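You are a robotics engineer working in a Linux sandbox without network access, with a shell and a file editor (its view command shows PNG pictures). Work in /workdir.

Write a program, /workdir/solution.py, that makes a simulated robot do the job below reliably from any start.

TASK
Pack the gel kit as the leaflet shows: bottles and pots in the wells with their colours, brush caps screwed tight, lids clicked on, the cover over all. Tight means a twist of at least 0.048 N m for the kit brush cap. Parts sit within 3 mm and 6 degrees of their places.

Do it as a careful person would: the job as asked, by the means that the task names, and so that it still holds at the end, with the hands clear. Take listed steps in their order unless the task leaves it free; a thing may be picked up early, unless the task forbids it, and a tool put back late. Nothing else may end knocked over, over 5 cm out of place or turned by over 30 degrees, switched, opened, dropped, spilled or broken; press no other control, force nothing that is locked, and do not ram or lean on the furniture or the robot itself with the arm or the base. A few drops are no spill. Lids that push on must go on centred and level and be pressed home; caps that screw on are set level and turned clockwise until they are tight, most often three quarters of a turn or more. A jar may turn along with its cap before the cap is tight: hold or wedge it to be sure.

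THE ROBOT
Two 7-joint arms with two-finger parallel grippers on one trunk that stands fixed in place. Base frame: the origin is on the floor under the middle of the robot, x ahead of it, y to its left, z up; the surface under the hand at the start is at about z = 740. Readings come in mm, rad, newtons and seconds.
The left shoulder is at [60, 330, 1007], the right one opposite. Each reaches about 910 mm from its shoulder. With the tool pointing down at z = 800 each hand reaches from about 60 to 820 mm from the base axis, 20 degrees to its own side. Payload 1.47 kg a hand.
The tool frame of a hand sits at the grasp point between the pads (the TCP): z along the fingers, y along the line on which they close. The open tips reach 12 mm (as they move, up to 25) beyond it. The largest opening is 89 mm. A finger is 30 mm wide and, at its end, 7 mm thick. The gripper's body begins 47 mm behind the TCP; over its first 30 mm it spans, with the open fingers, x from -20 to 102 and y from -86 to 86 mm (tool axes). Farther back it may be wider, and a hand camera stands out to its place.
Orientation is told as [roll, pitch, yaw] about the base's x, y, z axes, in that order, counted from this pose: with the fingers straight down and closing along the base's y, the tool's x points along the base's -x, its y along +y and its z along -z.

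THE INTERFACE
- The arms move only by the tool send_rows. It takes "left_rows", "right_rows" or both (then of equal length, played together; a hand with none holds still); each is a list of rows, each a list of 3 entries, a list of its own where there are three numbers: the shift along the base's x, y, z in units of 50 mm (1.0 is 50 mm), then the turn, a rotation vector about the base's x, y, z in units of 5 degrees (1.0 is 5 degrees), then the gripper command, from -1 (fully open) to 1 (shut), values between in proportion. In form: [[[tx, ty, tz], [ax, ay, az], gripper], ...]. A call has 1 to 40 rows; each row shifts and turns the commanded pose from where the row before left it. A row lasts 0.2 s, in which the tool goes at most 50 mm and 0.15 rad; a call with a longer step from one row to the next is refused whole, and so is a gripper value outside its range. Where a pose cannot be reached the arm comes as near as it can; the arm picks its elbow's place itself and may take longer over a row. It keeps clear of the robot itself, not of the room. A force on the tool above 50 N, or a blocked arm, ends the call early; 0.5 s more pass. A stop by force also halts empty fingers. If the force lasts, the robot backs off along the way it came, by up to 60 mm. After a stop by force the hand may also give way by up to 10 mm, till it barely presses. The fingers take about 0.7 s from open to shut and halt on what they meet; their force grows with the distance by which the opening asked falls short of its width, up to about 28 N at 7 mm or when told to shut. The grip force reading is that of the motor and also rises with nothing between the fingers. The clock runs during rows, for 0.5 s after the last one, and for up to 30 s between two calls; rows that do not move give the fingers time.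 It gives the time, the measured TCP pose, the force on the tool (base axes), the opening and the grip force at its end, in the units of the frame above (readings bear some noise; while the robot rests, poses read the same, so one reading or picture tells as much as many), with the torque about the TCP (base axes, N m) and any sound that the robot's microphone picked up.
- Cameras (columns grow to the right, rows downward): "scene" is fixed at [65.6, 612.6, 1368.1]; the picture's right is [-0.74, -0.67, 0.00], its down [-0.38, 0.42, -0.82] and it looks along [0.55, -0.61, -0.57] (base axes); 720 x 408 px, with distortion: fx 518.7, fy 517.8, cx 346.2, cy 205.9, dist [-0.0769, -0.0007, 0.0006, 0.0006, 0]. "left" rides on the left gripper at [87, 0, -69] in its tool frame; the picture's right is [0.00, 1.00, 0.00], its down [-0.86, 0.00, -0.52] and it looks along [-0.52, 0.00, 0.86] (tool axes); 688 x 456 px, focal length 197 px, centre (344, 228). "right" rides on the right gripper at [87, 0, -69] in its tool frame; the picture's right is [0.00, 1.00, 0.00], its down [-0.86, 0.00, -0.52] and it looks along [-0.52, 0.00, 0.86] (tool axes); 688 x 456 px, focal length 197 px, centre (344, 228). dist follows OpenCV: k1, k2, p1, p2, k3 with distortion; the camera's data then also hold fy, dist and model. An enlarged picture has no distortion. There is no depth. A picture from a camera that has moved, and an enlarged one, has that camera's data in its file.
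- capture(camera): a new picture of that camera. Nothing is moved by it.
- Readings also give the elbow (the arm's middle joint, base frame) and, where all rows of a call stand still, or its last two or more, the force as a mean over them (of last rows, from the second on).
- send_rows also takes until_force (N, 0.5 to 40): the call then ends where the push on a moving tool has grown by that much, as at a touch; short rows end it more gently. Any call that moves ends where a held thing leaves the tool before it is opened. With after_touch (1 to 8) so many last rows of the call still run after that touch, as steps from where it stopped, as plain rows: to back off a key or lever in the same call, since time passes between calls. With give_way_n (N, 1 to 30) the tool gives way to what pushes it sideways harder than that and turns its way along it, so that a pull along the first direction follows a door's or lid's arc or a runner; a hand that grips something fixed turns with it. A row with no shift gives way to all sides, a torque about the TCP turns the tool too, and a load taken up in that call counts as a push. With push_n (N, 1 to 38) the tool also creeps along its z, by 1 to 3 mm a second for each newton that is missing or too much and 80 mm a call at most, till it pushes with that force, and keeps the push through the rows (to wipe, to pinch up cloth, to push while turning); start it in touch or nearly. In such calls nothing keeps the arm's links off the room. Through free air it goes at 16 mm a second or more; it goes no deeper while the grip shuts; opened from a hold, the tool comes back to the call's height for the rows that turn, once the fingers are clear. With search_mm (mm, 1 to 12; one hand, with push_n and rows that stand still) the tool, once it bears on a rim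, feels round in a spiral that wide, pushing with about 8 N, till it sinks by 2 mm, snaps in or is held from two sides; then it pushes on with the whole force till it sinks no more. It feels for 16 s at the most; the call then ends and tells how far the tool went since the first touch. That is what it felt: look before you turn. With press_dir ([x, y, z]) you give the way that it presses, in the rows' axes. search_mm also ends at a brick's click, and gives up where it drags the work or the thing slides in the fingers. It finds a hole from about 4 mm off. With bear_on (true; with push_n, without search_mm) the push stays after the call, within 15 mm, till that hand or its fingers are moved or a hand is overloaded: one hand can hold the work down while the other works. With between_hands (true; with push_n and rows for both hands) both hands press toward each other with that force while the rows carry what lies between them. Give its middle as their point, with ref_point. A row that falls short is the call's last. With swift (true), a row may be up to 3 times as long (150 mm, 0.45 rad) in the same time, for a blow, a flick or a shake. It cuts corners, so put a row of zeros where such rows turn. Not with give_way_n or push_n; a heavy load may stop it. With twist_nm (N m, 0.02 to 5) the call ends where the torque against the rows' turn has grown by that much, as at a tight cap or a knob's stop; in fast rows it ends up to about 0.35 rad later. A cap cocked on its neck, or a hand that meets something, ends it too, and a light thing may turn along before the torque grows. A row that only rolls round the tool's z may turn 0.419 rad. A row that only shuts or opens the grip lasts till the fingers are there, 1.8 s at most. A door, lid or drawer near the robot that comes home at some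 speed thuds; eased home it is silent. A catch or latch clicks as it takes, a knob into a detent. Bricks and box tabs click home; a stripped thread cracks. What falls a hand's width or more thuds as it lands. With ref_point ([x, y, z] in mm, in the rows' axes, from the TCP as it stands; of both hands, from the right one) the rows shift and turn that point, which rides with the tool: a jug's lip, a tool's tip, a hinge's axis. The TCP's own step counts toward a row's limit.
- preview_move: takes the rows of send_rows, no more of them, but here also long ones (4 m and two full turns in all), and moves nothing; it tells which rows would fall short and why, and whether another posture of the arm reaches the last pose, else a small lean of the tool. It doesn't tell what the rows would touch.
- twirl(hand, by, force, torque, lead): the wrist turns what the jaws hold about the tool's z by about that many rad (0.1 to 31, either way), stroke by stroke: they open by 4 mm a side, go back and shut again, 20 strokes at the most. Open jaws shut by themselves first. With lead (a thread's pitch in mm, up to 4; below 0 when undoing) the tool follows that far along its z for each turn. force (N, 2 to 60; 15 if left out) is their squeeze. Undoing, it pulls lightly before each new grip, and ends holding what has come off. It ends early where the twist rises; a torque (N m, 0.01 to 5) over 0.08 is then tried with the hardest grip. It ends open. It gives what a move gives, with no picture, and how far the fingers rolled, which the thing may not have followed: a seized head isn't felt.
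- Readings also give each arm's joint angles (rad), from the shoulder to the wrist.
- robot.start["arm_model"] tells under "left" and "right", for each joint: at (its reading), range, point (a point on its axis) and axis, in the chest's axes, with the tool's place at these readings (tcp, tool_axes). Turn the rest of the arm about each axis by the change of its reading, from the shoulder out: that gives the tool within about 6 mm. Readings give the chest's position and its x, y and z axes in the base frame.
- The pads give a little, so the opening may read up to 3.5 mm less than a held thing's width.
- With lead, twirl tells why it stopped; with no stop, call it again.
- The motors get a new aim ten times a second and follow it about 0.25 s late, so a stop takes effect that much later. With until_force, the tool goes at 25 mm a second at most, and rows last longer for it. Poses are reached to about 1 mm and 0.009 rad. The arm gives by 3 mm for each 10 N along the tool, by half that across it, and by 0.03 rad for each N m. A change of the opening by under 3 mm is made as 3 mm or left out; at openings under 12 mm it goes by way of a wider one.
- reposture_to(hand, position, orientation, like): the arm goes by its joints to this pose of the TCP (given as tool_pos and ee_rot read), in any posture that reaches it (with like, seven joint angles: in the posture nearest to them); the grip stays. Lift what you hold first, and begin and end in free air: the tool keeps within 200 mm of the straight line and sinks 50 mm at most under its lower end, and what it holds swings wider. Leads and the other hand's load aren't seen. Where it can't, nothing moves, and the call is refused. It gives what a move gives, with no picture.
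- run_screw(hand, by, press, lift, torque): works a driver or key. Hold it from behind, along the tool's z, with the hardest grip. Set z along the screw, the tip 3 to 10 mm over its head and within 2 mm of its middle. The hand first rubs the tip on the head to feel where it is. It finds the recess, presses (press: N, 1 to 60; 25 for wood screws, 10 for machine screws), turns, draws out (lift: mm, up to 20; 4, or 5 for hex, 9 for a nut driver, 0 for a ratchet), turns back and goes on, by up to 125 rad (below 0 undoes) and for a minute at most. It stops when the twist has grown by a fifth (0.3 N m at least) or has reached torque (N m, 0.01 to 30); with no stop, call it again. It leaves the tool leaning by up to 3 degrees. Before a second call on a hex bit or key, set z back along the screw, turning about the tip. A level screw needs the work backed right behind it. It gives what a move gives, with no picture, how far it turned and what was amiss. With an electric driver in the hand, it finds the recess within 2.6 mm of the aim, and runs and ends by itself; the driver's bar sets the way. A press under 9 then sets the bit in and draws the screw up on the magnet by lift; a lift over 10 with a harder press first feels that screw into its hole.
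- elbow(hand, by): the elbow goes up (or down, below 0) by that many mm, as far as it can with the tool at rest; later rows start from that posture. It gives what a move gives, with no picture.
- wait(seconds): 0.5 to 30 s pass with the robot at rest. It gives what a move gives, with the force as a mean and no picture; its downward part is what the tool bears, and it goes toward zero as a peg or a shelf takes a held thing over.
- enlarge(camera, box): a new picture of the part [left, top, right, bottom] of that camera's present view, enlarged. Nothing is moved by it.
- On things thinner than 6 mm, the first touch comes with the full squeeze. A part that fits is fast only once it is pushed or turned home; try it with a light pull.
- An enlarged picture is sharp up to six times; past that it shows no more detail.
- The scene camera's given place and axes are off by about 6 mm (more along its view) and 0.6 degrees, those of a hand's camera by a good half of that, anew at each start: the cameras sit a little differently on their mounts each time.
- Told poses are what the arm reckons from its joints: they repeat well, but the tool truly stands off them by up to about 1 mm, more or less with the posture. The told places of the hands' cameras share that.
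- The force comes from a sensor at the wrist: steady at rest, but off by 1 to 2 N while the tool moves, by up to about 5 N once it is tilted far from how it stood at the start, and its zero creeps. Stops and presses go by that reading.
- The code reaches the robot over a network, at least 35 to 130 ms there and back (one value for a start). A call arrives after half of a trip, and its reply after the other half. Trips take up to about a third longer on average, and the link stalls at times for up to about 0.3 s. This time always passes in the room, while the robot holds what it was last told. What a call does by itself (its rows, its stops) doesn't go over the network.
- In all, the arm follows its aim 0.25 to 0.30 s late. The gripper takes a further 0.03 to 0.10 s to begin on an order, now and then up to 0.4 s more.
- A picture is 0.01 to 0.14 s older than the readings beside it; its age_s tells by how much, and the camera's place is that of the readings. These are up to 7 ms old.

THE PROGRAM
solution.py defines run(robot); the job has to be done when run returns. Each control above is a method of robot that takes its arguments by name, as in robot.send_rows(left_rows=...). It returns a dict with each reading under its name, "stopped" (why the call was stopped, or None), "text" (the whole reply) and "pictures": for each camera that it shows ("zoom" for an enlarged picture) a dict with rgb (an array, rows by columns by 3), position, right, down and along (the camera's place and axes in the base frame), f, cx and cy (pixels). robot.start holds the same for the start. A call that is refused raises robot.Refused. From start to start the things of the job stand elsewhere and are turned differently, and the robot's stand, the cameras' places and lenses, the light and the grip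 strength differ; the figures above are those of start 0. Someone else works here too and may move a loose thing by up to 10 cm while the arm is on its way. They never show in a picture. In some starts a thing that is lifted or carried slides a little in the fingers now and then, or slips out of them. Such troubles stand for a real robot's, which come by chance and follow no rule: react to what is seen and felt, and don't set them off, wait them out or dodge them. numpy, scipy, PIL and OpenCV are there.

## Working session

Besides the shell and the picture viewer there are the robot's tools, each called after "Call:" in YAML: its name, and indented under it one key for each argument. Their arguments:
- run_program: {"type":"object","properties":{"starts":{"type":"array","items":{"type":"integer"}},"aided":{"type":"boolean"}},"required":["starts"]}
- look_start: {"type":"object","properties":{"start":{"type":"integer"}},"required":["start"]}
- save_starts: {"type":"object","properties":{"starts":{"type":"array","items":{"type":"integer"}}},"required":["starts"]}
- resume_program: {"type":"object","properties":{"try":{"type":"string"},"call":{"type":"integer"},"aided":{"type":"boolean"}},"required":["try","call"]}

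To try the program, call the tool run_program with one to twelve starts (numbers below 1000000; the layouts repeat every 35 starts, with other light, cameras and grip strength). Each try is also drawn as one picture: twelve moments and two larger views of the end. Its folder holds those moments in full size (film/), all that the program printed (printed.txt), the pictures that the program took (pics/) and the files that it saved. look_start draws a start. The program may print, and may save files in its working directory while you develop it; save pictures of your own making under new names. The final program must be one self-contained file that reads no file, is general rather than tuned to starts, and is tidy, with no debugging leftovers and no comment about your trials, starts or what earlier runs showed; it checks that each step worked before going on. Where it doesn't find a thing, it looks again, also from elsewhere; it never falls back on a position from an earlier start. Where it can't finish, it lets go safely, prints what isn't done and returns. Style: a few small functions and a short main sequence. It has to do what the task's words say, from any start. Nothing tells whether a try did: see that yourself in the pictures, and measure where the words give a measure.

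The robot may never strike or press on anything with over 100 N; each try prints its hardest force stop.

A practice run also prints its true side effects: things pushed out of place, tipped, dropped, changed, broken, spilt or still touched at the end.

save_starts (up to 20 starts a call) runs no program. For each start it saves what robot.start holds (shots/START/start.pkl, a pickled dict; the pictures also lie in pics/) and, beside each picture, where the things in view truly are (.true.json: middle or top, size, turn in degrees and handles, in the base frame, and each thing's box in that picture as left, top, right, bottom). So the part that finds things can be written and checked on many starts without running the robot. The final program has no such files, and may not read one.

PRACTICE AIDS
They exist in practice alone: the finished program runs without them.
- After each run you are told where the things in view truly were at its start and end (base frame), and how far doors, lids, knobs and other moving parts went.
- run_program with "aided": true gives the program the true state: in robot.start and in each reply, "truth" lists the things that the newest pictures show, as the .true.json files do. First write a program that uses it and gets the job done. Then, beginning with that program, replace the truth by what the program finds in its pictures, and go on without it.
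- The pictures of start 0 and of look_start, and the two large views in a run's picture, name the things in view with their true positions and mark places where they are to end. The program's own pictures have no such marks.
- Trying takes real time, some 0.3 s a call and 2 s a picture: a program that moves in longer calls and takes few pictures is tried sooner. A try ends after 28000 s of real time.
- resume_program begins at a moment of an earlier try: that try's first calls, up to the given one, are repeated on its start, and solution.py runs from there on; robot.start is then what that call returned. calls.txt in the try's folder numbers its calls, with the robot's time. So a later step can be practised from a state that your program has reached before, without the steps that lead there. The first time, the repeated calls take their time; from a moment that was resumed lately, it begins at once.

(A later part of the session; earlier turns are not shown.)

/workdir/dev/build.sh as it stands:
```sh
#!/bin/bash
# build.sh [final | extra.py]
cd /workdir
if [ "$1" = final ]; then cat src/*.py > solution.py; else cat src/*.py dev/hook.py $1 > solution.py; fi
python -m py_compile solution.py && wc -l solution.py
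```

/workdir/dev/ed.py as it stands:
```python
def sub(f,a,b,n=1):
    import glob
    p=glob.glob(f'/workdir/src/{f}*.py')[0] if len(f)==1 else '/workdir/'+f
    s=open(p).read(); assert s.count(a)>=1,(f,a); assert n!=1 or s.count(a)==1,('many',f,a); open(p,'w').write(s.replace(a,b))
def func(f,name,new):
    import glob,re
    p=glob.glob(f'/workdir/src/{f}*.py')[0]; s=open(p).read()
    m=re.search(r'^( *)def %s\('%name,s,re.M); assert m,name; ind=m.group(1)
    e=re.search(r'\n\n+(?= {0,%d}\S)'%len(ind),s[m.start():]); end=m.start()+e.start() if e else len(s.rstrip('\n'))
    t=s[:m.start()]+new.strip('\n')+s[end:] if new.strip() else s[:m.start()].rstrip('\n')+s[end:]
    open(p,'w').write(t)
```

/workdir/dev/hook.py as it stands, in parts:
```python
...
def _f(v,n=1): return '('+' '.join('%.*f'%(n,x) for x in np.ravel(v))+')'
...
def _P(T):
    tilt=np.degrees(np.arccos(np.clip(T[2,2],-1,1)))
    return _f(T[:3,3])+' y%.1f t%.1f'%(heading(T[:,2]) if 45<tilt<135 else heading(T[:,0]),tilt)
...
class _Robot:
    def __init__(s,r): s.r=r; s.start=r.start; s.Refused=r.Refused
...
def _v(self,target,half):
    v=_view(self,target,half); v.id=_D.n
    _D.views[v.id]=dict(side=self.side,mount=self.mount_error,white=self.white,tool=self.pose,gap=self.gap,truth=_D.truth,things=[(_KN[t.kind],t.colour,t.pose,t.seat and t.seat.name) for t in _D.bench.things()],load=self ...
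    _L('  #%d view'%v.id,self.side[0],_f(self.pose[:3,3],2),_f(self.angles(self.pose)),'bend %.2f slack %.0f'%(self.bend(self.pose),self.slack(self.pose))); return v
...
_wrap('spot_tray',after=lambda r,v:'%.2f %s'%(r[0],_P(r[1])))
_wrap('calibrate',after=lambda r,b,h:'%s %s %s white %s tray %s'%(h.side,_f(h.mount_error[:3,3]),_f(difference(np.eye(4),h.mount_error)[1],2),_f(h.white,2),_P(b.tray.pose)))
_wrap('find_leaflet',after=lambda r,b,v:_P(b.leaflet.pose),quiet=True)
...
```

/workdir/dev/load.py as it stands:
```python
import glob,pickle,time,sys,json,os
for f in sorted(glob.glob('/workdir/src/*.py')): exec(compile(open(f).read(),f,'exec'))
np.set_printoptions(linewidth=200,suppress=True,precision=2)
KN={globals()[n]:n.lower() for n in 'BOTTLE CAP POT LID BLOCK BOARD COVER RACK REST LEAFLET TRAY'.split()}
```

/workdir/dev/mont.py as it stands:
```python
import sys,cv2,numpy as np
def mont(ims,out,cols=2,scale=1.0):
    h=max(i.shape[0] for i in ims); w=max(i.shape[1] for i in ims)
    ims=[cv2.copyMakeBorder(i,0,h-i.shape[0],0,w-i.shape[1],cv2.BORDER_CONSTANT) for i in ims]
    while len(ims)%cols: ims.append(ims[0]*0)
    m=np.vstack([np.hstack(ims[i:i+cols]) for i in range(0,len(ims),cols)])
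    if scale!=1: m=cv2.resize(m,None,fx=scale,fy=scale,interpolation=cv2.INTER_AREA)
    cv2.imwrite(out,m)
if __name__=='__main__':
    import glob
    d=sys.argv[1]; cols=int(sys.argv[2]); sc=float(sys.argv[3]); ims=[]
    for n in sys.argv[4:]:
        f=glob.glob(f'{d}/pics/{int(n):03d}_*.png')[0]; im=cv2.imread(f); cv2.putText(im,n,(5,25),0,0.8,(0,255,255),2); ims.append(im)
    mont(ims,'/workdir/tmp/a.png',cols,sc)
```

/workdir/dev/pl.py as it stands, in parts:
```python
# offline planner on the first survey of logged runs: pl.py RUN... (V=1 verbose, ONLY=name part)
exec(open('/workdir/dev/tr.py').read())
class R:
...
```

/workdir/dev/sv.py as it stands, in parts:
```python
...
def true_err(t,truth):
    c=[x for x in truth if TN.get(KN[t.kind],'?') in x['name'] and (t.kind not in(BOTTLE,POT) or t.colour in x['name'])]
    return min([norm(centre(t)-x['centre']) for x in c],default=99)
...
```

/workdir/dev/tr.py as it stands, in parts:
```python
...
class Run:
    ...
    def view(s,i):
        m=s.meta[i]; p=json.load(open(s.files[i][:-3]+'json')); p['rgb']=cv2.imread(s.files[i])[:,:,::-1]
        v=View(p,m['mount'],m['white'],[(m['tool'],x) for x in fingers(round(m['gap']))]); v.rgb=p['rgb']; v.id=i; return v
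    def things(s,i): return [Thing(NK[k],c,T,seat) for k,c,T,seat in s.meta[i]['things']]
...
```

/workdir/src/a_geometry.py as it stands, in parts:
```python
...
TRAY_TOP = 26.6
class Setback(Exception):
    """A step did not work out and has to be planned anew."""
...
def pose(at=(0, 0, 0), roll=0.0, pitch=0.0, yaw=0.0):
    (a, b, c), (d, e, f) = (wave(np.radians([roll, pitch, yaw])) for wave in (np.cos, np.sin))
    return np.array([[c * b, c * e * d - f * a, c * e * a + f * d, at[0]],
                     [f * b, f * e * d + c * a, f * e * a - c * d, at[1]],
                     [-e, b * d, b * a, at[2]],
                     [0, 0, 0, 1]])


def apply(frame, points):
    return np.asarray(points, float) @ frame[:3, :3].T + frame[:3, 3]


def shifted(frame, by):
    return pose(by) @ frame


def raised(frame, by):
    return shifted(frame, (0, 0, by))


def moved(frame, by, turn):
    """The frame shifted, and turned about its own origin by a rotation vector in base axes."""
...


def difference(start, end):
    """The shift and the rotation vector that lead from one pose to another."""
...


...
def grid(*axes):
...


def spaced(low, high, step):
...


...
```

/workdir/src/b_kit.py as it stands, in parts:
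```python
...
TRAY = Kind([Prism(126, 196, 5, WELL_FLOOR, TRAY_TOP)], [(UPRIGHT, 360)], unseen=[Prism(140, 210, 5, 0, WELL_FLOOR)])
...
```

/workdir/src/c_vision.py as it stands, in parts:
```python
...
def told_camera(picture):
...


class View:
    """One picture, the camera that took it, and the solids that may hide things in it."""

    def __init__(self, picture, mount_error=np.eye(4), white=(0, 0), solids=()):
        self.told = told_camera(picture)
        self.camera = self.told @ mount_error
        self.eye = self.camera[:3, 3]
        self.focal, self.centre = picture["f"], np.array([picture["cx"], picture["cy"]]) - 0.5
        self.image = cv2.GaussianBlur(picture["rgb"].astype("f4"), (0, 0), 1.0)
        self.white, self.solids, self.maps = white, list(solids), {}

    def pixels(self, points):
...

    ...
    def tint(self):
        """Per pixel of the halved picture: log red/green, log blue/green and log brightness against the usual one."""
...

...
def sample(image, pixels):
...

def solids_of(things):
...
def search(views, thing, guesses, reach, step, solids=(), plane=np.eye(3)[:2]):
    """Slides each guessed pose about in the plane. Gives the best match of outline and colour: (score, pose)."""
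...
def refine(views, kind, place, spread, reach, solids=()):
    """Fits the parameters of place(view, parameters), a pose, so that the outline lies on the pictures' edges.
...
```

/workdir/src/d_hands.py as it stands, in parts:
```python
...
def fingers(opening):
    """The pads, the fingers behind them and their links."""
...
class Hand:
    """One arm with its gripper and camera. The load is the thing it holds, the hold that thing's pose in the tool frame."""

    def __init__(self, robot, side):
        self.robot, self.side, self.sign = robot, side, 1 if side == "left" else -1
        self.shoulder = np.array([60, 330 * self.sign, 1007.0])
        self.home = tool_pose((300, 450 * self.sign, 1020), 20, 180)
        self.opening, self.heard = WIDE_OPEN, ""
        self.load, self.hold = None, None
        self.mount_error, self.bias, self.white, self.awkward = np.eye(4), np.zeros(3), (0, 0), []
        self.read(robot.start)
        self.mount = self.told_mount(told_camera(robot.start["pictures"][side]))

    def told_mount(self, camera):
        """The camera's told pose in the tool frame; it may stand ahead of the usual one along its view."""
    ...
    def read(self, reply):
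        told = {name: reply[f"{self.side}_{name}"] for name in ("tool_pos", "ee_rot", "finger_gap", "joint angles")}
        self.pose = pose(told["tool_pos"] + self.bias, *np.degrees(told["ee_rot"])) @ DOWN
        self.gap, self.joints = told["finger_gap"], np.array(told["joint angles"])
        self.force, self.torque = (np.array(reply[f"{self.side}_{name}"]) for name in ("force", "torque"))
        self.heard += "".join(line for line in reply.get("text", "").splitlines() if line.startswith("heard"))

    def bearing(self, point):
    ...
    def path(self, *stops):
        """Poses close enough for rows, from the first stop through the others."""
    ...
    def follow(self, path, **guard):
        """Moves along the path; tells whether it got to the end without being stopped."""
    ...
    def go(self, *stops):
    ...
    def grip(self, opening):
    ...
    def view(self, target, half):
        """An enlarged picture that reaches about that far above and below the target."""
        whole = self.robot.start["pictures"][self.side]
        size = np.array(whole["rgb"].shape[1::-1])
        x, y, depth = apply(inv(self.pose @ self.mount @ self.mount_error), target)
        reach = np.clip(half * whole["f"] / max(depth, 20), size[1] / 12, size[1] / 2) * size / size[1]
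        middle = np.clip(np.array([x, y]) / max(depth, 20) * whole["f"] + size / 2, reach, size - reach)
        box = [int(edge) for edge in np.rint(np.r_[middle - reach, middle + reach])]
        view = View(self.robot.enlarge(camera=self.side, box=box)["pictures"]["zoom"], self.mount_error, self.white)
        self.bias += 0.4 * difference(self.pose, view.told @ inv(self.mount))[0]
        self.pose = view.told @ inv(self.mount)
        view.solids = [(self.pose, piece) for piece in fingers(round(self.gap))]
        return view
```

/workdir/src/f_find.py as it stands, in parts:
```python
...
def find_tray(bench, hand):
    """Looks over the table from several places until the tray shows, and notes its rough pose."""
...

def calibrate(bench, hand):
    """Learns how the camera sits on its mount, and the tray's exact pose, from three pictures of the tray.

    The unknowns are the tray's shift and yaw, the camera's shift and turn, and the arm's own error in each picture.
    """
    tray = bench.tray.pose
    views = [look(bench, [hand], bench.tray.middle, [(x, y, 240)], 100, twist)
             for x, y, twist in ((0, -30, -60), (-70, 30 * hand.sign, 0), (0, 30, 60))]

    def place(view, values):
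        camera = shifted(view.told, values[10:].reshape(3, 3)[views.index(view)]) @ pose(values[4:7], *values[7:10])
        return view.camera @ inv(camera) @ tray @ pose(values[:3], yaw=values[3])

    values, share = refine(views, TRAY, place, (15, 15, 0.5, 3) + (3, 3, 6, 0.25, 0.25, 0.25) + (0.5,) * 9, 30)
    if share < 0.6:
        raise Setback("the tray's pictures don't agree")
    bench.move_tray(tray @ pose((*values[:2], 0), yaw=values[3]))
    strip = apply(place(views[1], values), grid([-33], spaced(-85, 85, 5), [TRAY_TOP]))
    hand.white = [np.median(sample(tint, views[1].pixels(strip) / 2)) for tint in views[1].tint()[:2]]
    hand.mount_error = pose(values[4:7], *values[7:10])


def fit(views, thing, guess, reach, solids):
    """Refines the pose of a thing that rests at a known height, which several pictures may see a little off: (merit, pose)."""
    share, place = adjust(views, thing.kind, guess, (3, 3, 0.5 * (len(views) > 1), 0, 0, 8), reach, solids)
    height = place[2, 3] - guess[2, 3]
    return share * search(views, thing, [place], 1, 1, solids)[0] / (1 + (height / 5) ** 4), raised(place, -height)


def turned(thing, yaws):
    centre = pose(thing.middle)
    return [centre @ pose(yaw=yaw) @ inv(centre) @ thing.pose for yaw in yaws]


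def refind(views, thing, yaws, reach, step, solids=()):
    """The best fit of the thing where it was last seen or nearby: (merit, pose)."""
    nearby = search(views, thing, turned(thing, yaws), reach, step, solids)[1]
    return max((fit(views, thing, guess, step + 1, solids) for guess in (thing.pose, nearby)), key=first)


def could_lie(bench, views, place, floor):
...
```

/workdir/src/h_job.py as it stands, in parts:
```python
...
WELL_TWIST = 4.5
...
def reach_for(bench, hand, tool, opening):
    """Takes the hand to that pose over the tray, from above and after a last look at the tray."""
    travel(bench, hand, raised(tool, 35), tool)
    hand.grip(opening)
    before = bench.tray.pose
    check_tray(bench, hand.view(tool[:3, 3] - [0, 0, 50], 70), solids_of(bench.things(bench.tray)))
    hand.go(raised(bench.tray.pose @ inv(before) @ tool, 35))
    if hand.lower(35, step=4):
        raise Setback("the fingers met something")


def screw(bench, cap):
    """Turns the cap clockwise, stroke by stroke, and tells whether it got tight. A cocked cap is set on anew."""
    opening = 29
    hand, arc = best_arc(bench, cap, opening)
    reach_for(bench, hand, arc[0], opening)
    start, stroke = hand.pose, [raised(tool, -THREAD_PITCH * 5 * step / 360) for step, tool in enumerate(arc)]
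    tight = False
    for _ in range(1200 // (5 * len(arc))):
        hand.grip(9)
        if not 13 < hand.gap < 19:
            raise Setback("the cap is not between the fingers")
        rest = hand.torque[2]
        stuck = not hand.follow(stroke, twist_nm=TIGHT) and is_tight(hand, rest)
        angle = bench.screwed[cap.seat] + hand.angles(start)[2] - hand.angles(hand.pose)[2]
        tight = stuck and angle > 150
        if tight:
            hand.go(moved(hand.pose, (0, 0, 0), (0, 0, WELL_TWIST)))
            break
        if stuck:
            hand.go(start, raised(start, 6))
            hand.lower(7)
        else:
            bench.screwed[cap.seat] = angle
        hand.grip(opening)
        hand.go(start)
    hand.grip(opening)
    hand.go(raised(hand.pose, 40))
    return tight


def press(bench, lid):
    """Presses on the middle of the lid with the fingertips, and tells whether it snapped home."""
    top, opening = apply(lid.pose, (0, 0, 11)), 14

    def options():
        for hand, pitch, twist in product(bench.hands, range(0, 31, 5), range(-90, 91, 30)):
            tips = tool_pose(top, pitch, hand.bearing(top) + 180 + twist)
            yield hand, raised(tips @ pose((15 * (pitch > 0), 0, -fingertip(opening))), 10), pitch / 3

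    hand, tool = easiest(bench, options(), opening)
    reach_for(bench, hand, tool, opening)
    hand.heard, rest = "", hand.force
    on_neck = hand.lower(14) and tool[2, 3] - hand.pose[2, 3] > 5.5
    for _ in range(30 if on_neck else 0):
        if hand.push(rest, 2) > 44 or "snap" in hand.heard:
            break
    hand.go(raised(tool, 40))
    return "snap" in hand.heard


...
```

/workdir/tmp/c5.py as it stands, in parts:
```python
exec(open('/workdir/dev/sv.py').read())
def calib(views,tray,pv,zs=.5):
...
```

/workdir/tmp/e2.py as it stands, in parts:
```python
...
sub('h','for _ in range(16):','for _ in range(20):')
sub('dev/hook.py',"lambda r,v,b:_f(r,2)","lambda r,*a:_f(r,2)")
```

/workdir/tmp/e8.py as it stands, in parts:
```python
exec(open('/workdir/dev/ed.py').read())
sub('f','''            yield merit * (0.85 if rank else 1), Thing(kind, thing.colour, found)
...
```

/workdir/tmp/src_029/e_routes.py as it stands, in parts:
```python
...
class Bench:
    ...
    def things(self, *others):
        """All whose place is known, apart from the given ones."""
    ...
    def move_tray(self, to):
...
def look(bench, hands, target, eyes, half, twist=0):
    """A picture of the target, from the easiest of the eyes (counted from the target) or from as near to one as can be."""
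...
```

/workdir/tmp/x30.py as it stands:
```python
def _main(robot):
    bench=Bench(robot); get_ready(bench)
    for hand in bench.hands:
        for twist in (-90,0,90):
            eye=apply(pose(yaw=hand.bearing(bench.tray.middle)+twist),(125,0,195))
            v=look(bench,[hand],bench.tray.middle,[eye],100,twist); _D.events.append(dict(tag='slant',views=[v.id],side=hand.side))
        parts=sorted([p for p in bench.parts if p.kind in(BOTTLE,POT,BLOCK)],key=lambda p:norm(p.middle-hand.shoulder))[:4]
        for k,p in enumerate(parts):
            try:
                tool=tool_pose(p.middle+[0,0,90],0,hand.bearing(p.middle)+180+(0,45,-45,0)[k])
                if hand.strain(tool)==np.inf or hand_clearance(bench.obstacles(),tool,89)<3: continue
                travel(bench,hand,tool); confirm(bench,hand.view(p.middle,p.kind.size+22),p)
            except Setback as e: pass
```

View /workdir/tmp/a.png

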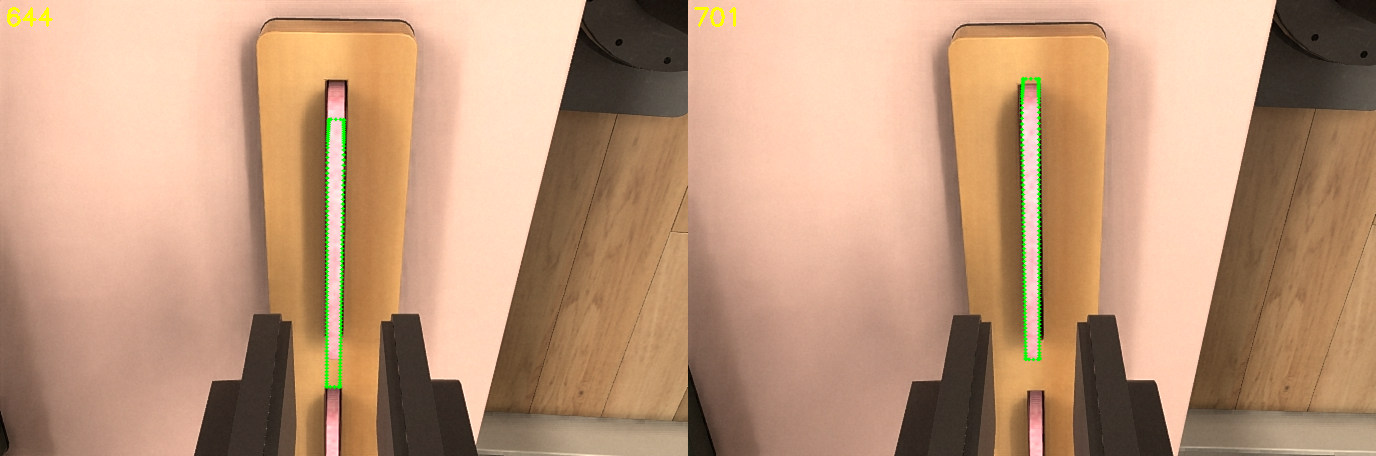

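```bash
cd /workdir; cat > tmp/r1.py <<'E'
exec(open('/workdir/dev/sv.py').read())
rows=[]
for name in [os.path.basename(p) for a in sys.argv[1:] for p in sorted(glob.glob('runs/'+a))]:
    r=Run(name); k=0
    for e in r.events:
        if e['tag']!='settle' or len(e['views'])!=1 or e.get('inspect'): continue
        i=e['views'][0]; k+=1
        if k>70: break
        th=r.things(i); c=[t for t in th if t.kind is NK[e['kind']] and t.pose is not None]
        if not c or not r.meta[i]['truth']: continue
        t=min(c,key=lambda t:norm(t.pose-e['guess'])); others=[x for x in th if x is not t]; t.pose=e['guess']; v=r.view(i); solids=solids_of(others)
        ru=len(t.kind.twins)>8 and abs(t.pose[2,2])>.99
        nearby=search([v],t,turned(t,[0] if ru else (0,-7,7)),12,1.5,solids)[1]
        res=[fit([v],t,g,2.5,solids) for g in (t.pose,nearby)]
        errs=[true_err(replace(t,pose=p),r.meta[i]['truth']) for m,p in res]; mv=[norm((p-t.pose)[:3,3]) for m,p in res]
        if norm(res[0][1][:3,3]-res[1][1][:3,3])>1.5: print(name,i,e['kind'],' | '.join('m%.2f mv%.1f err%.1f'%(m,d,x) for (m,p),d,x in zip(res,mv,errs)),flush=True)
E
time python tmp/r1.py '030_*' '029_start1*' '029_start2[12]' '024_*' '023_*' | awk '{print}' | cut -c1-120
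```

```text
030_start20 614 board m0.46 mv0.6 err2.0 | m0.48 mv1.5 err1.1
030_start23 392 cap m0.17 mv1.0 err1.9 | m0.46 mv3.6 err0.5
030_start23 798 board m0.45 mv0.6 err0.4 | m0.36 mv4.3 err4.5
030_start24 101 bottle m0.06 mv0.1 err3.3 | m0.26 mv3.5 err0.3
030_start24 617 board m0.49 mv0.5 err0.3 | m0.39 mv7.9 err7.9
030_start24 633 board m0.57 mv0.8 err0.9 | m0.50 mv3.6 err4.0
030_start24 766 block m0.23 mv1.5 err0.6 | m0.42 mv5.5 err3.7
030_start25 357 cap m0.00 mv0.0 err72.1 | m0.01 mv13.6 err68.3
030_start25 513 pot m0.13 mv1.6 err2.9 | m0.35 mv3.8 err1.1
030_start25 738 block m0.52 mv0.1 err1.1 | m0.27 mv3.8 err2.7
030_start26 286 cap m0.00 mv0.6 err63.9 | m0.01 mv15.0 err49.5
030_start26 521 pot m0.28 mv0.7 err0.7 | m0.12 mv1.9 err1.9
030_start27 280 cap m0.15 mv1.8 err0.6 | m0.48 mv4.4 err2.1
030_start27 486 pot m0.20 mv0.7 err1.1 | m0.15 mv1.2 err0.8
030_start27 644 board m0.06 mv0.6 err1.8 | m0.39 mv11.8 err11.1
030_start27 701 board m0.48 mv0.6 err1.2 | m0.43 mv2.8 err2.9
030_start27 718 board m0.50 mv0.7 err1.3 | m0.46 mv3.8 err4.9
030_start27 722 board m0.01 mv2.8 err4.1 | m0.47 mv2.8 err0.6
029_start18 492 pot m0.25 mv0.5 err0.3 | m0.16 mv1.9 err1.5
029_start19 444 pot m0.08 mv1.3 err2.5 | m0.27 mv3.4 err0.5
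029_start19 474 pot m0.24 mv0.4 err0.4 | m0.13 mv1.7 err1.6
029_start19 478 pot m0.04 mv0.5 err2.5 | m0.16 mv2.0 err0.2
029_start19 658 board m0.49 mv0.7 err1.4 | m0.45 mv3.9 err5.5
029_start19 662 board m0.34 mv0.6 err20.1 | m0.52 mv15.3 err4.6
029_start21 393 pot m0.29 mv0.9 err0.8 | m0.15 mv1.9 err2.3
029_start21 581 board m0.41 mv0.7 err1.3 | m0.40 mv6.3 err6.9
029_start22 71 bottle m0.07 mv1.2 err2.1 | m0.24 mv3.5 err1.3
029_start22 74 bottle m0.08 mv0.5 err1.0 | m0.19 mv3.3 err2.2
029_start22 102 bottle m0.09 mv1.1 err1.5 | m0.23 mv3.1 err1.9
029_start22 106 bottle m0.07 mv1.0 err1.1 | m0.33 mv3.4 err1.9
029_start22 130 bottle m0.08 mv0.9 err2.2 | m0.23 mv3.2 err1.2
029_start22 158 bottle m0.14 mv1.2 err1.2 | m0.22 mv3.4 err2.3
029_start22 403 cap m0.18 mv1.3 err2.1 | m0.42 mv5.3 err3.1
029_start22 418 cap m0.13 mv0.6 err3.3 | m0.47 mv4.1 err2.5
029_start22 484 cap m0.26 mv1.6 err0.8 | m0.43 mv3.9 err1.8
029_start22 622 pot m0.09 mv0.9 err3.3 | m0.30 mv3.2 err1.9
029_start22 907 block m0.25 mv2.1 err2.9 | m0.56 mv4.8 err2.0
029_start22 932 cover m0.12 mv0.5 err1.0 | m0.26 mv2.6 err1.6
024_start12 261 pot m0.23 mv0.3 err1.7 | m0.14 mv1.9 err0.9
024_start12 456 board m0.19 mv1.0 err4.0 | m0.41 mv4.3 err3.6
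024_start12 639 board m0.33 mv0.7 err0.2 | m0.30 mv3.6 err3.9
024_start2 291 pot m0.23 mv0.8 err1.5 | m0.15 mv1.5 err2.8
024_start2 463 lid m0.04 mv1.2 err272.9 | m0.08 mv12.4 err282.9
024_start2 529 lid m0.01 mv1.5 err178.8 | m0.07 mv15.3 err177.9
024_start2 650 lid m0.02 mv1.1 err204.5 | m0.07 mv13.7 err199.8
024_start2 714 lid m0.04 mv1.6 err233.1 | m0.09 mv13.7 err230.1
024_start2 780 lid m0.07 mv0.7 err180.4 | m0.25 mv4.4 err175.7
024_start2 784 lid m0.21 mv1.5 err176.3 | m0.16 mv3.0 err177.4
024_start2 904 board m0.44 mv1.0 err1.0 | m0.37 mv4.0 err4.1
024_start2 909 board m0.46 mv1.0 err1.6 | m0.35 mv9.5 err10.1
024_start2 984 board m0.34 mv1.1 err18.8 | m0.36 mv4.0 err18.6
024_start2 1047 board m0.05 mv0.5 err18.8 | m0.34 mv2.2 err18.7
024_start2 1111 board m0.13 mv1.4 err17.1 | m0.30 mv13.0 err4.4
024_start8 148 pot m0.15 mv1.2 err0.7 | m0.13 mv3.0 err1.6
024_start8 608 board m0.46 mv1.2 err1.1 | m0.46 mv5.1 err5.8
024_start8 646 board m0.35 mv1.0 err1.7 | m0.34 mv2.8 err3.4
023_start4 2395 pot m0.07 mv0.9 err9.6 | m0.04 mv10.3 err18.7
023_start4 3199 pot m0.07 mv1.0 err8.7 | m0.05 mv8.4 err16.0
023_start4 3403 pot m0.07 mv0.6 err9.5 | m0.06 mv2.7 err9.0
023_start4 3598 pot m0.07 mv0.6 err8.2 | m0.06 mv5.9 err12.4
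023_start5 78 bottle m0.00 mv0.0 err88.4 | m0.00 mv9.5 err90.6
023_start5 262 bottle m0.12 mv1.2 err0.6 | m0.22 mv3.3 err1.9
023_start5 604 bottle m0.19 mv1.0 err2.3 | m0.14 mv4.6 err6.2
023_start5 823 cap m0.31 mv1.6 err0.7 | m0.49 mv3.1 err1.2
023_start7 402 bottle m0.17 mv0.7 err0.4 | m0.17 mv3.9 err4.1
023_start7 746 bottle m0.13 mv0.6 err0.1 | m0.10 mv15.4 err15.7
real	0m46.308s
user	0m45.496s
sys	0m0.370s
```

```bash
cd /workdir; python - <<'E'
exec(open('dev/ed.py').read())
func('f','refind','''
def refind(views, thing, yaws, reach, step, solids=()):
    """The best fit of the thing where it was last seen, close by or within the reach: (merit, pose)."""
    nearby = [search(views, thing, turned(thing, yaws), *scope, solids)[1] for scope in ((reach / 5, step / 2), (reach, step))]
    return max((fit(views, thing, guess, step + 1, solids) for guess in (thing.pose, *nearby)), key=first)
''')
func('f','calibrate','''
def calibrate(bench, hand):
    """Learns how the camera sits on its mount from pictures of the tray, and gives the tray's pose as this arm has it.

    The unknowns are the tray's shift and yaw, the camera's shift and turn, and the arm's own error in each picture.
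    """
    tray, middle = bench.tray.pose, bench.tray.middle
    views = [look(bench, [hand], middle, [apply(pose(yaw=hand.bearing(middle) + twist), (out, 0, up))], 100, twist)
             for twist, out, up in ((-90, 125, 195), (-45, 0, 240), (0, 125, 195), (45, 0, 240), (90, 125, 195))]

    def place(view, values):
        camera = shifted(view.told, values[10:].reshape(-1, 3)[views.index(view)]) @ pose(values[4:7], *values[7:10])
        return view.camera @ inv(camera) @ tray @ pose(values[:3], yaw=values[3])

    values, share = refine(views, TRAY, place, (15, 15, 0.5, 3) + (3, 3, 6, 0.25, 0.25, 0.25) + (0.5,) * 15, 30)
    if share < 0.6:
        raise Setback("the tray's pictures don't agree")
    strip = apply(place(views[1], values), grid([-33], spaced(-85, 85, 5), [TRAY_TOP]))
    hand.white = [np.median(sample(tint, views[1].pixels(strip) / 2)) for tint in views[1].tint()[:2]]
    hand.mount_error = pose(values[4:7], *values[7:10])
    return tray @ pose((*values[:2], 0), yaw=values[3])


def align_hands(bench):
    """Calibrates both cameras, and corrects the arms' readings so that they agree on where the tray stands."""
    trays = []
    for hand in bench.hands:
        find_tray(bench, hand)
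        trays.append(calibrate(bench, hand))
    bench.move_tray(moved(trays[0], *np.divide(difference(*trays), 2)))
    for hand, tray in zip(bench.hands, trays):
        hand.offset += difference(tray, bench.tray.pose)[0].clip(-2, 2)
''')
sub('h','''            for hand in bench.hands:
                find_tray(bench, hand)
                calibrate(bench, hand)
''','''            align_hands(bench)
''')
sub('c','''    def __init__(self, picture, mount_error=np.eye(4), white=(0, 0), solids=()):
        self.told = told_camera(picture)
''','''    def __init__(self, picture, arm_offset, mount_error, white):
        self.told = shifted(told_camera(picture), arm_offset)
''')
sub('c','self.white, self.solids, self.maps = white, list(solids), {}','self.white, self.solids, self.maps = white, [], {}')
sub('d','''        self.mount_error, self.bias, self.white, self.awkward = np.eye(4), np.zeros(3), (0, 0), []
''','''        self.mount_error, self.offset, self.bias = np.eye(4), np.zeros(3), np.zeros(3)
        self.white, self.awkward = (0, 0), []
''')
sub('d','''pose(told["tool_pos"] + self.bias,''','''pose(told["tool_pos"] + self.offset + self.bias,''')
sub('d','''        view = View(self.robot.enlarge(camera=self.side, box=box)["pictures"]["zoom"], self.mount_error, self.white)
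''','''        picture = self.robot.enlarge(camera=self.side, box=box)["pictures"]["zoom"]
        view = View(picture, self.offset, self.mount_error, self.white)
''')
sub('d','''    """One arm with its gripper and camera. The load is the thing it holds, the hold that thing's pose in the tool frame."""
''','''    """One arm with its gripper and camera.

    The load is the thing it holds, the hold that thing's pose in the tool frame. The bias brings the arm's
    readings in line with its camera's told places, and the offset brings both in line with the other arm.
    """
''')
# press / screw: a finished step stays finished
sub('h','''    hand.go(raised(tool, 40))
    return "snap" in hand.heard''','''    hand.follow(hand.path(hand.pose, raised(tool, 40)))
    return "snap" in hand.heard''')
sub('h','''        if tight:
            hand.go(moved(hand.pose, (0, 0, 0), (0, 0, WELL_TWIST)))
            break
''','''        if tight:
            hand.follow([hand.pose, moved(hand.pose, (0, 0, 0), (0, 0, WELL_TWIST))])
            break
''')
sub('h','''    hand.grip(opening)
    hand.go(raised(hand.pose, 40))
    return tight''','''    hand.grip(opening)
    hand.follow(hand.path(hand.pose, raised(hand.pose, 40)))
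    return tight''')
# dev tools
sub('dev/hook.py',"dict(side=self.side,mount=self.mount_error,","dict(side=self.side,offset=self.offset.copy(),mount=self.mount_error,")
sub('dev/hook.py',"_f(h.white,2),_P(b.tray.pose)))","_f(h.white,2),_P(r)))")
sub('dev/tr.py',"v=View(p,m['mount'],m['white'],[(m['tool'],x) for x in fingers(round(m['gap']))]);","v=View(p,m.get('offset',np.zeros(3)),m['mount'],m['white']); v.solids=[(m['tool'],x) for x in fingers(round(m['gap']))];")
s=open('tmp/r1.py').read()
s=s.replace("        res=[fit([v],t,g,2.5,solids) for g in (t.pose,nearby)]","        res=[max([fit([v],t,g,2.5,solids) for g in (t.pose,nearby)],key=first),refind([v],t,[0] if ru else (0,-7,7),12,1.5,solids)]").replace(">1.5: print",">1.0: print")
open('tmp/r2.py','w').write(s)
E
python tmp/r2.py '030_*' '029_start1*' '029_start2[12]' '024_*' | cut -c1-120
```

```text
030_start23 834 cover m0.29 mv0.8 err0.9 | m0.30 mv1.2 err1.2
030_start27 644 board m0.39 mv11.8 err11.1 | m0.48 mv2.3 err0.7
024_start12 514 board m0.39 mv1.5 err3.3 | m0.40 mv2.2 err0.9
024_start2 825 board m0.45 mv0.6 err1.8 | m0.50 mv2.6 err1.3
```

```bash
cd /workdir; dev/build.sh
```

```text
1750 solution.py
```

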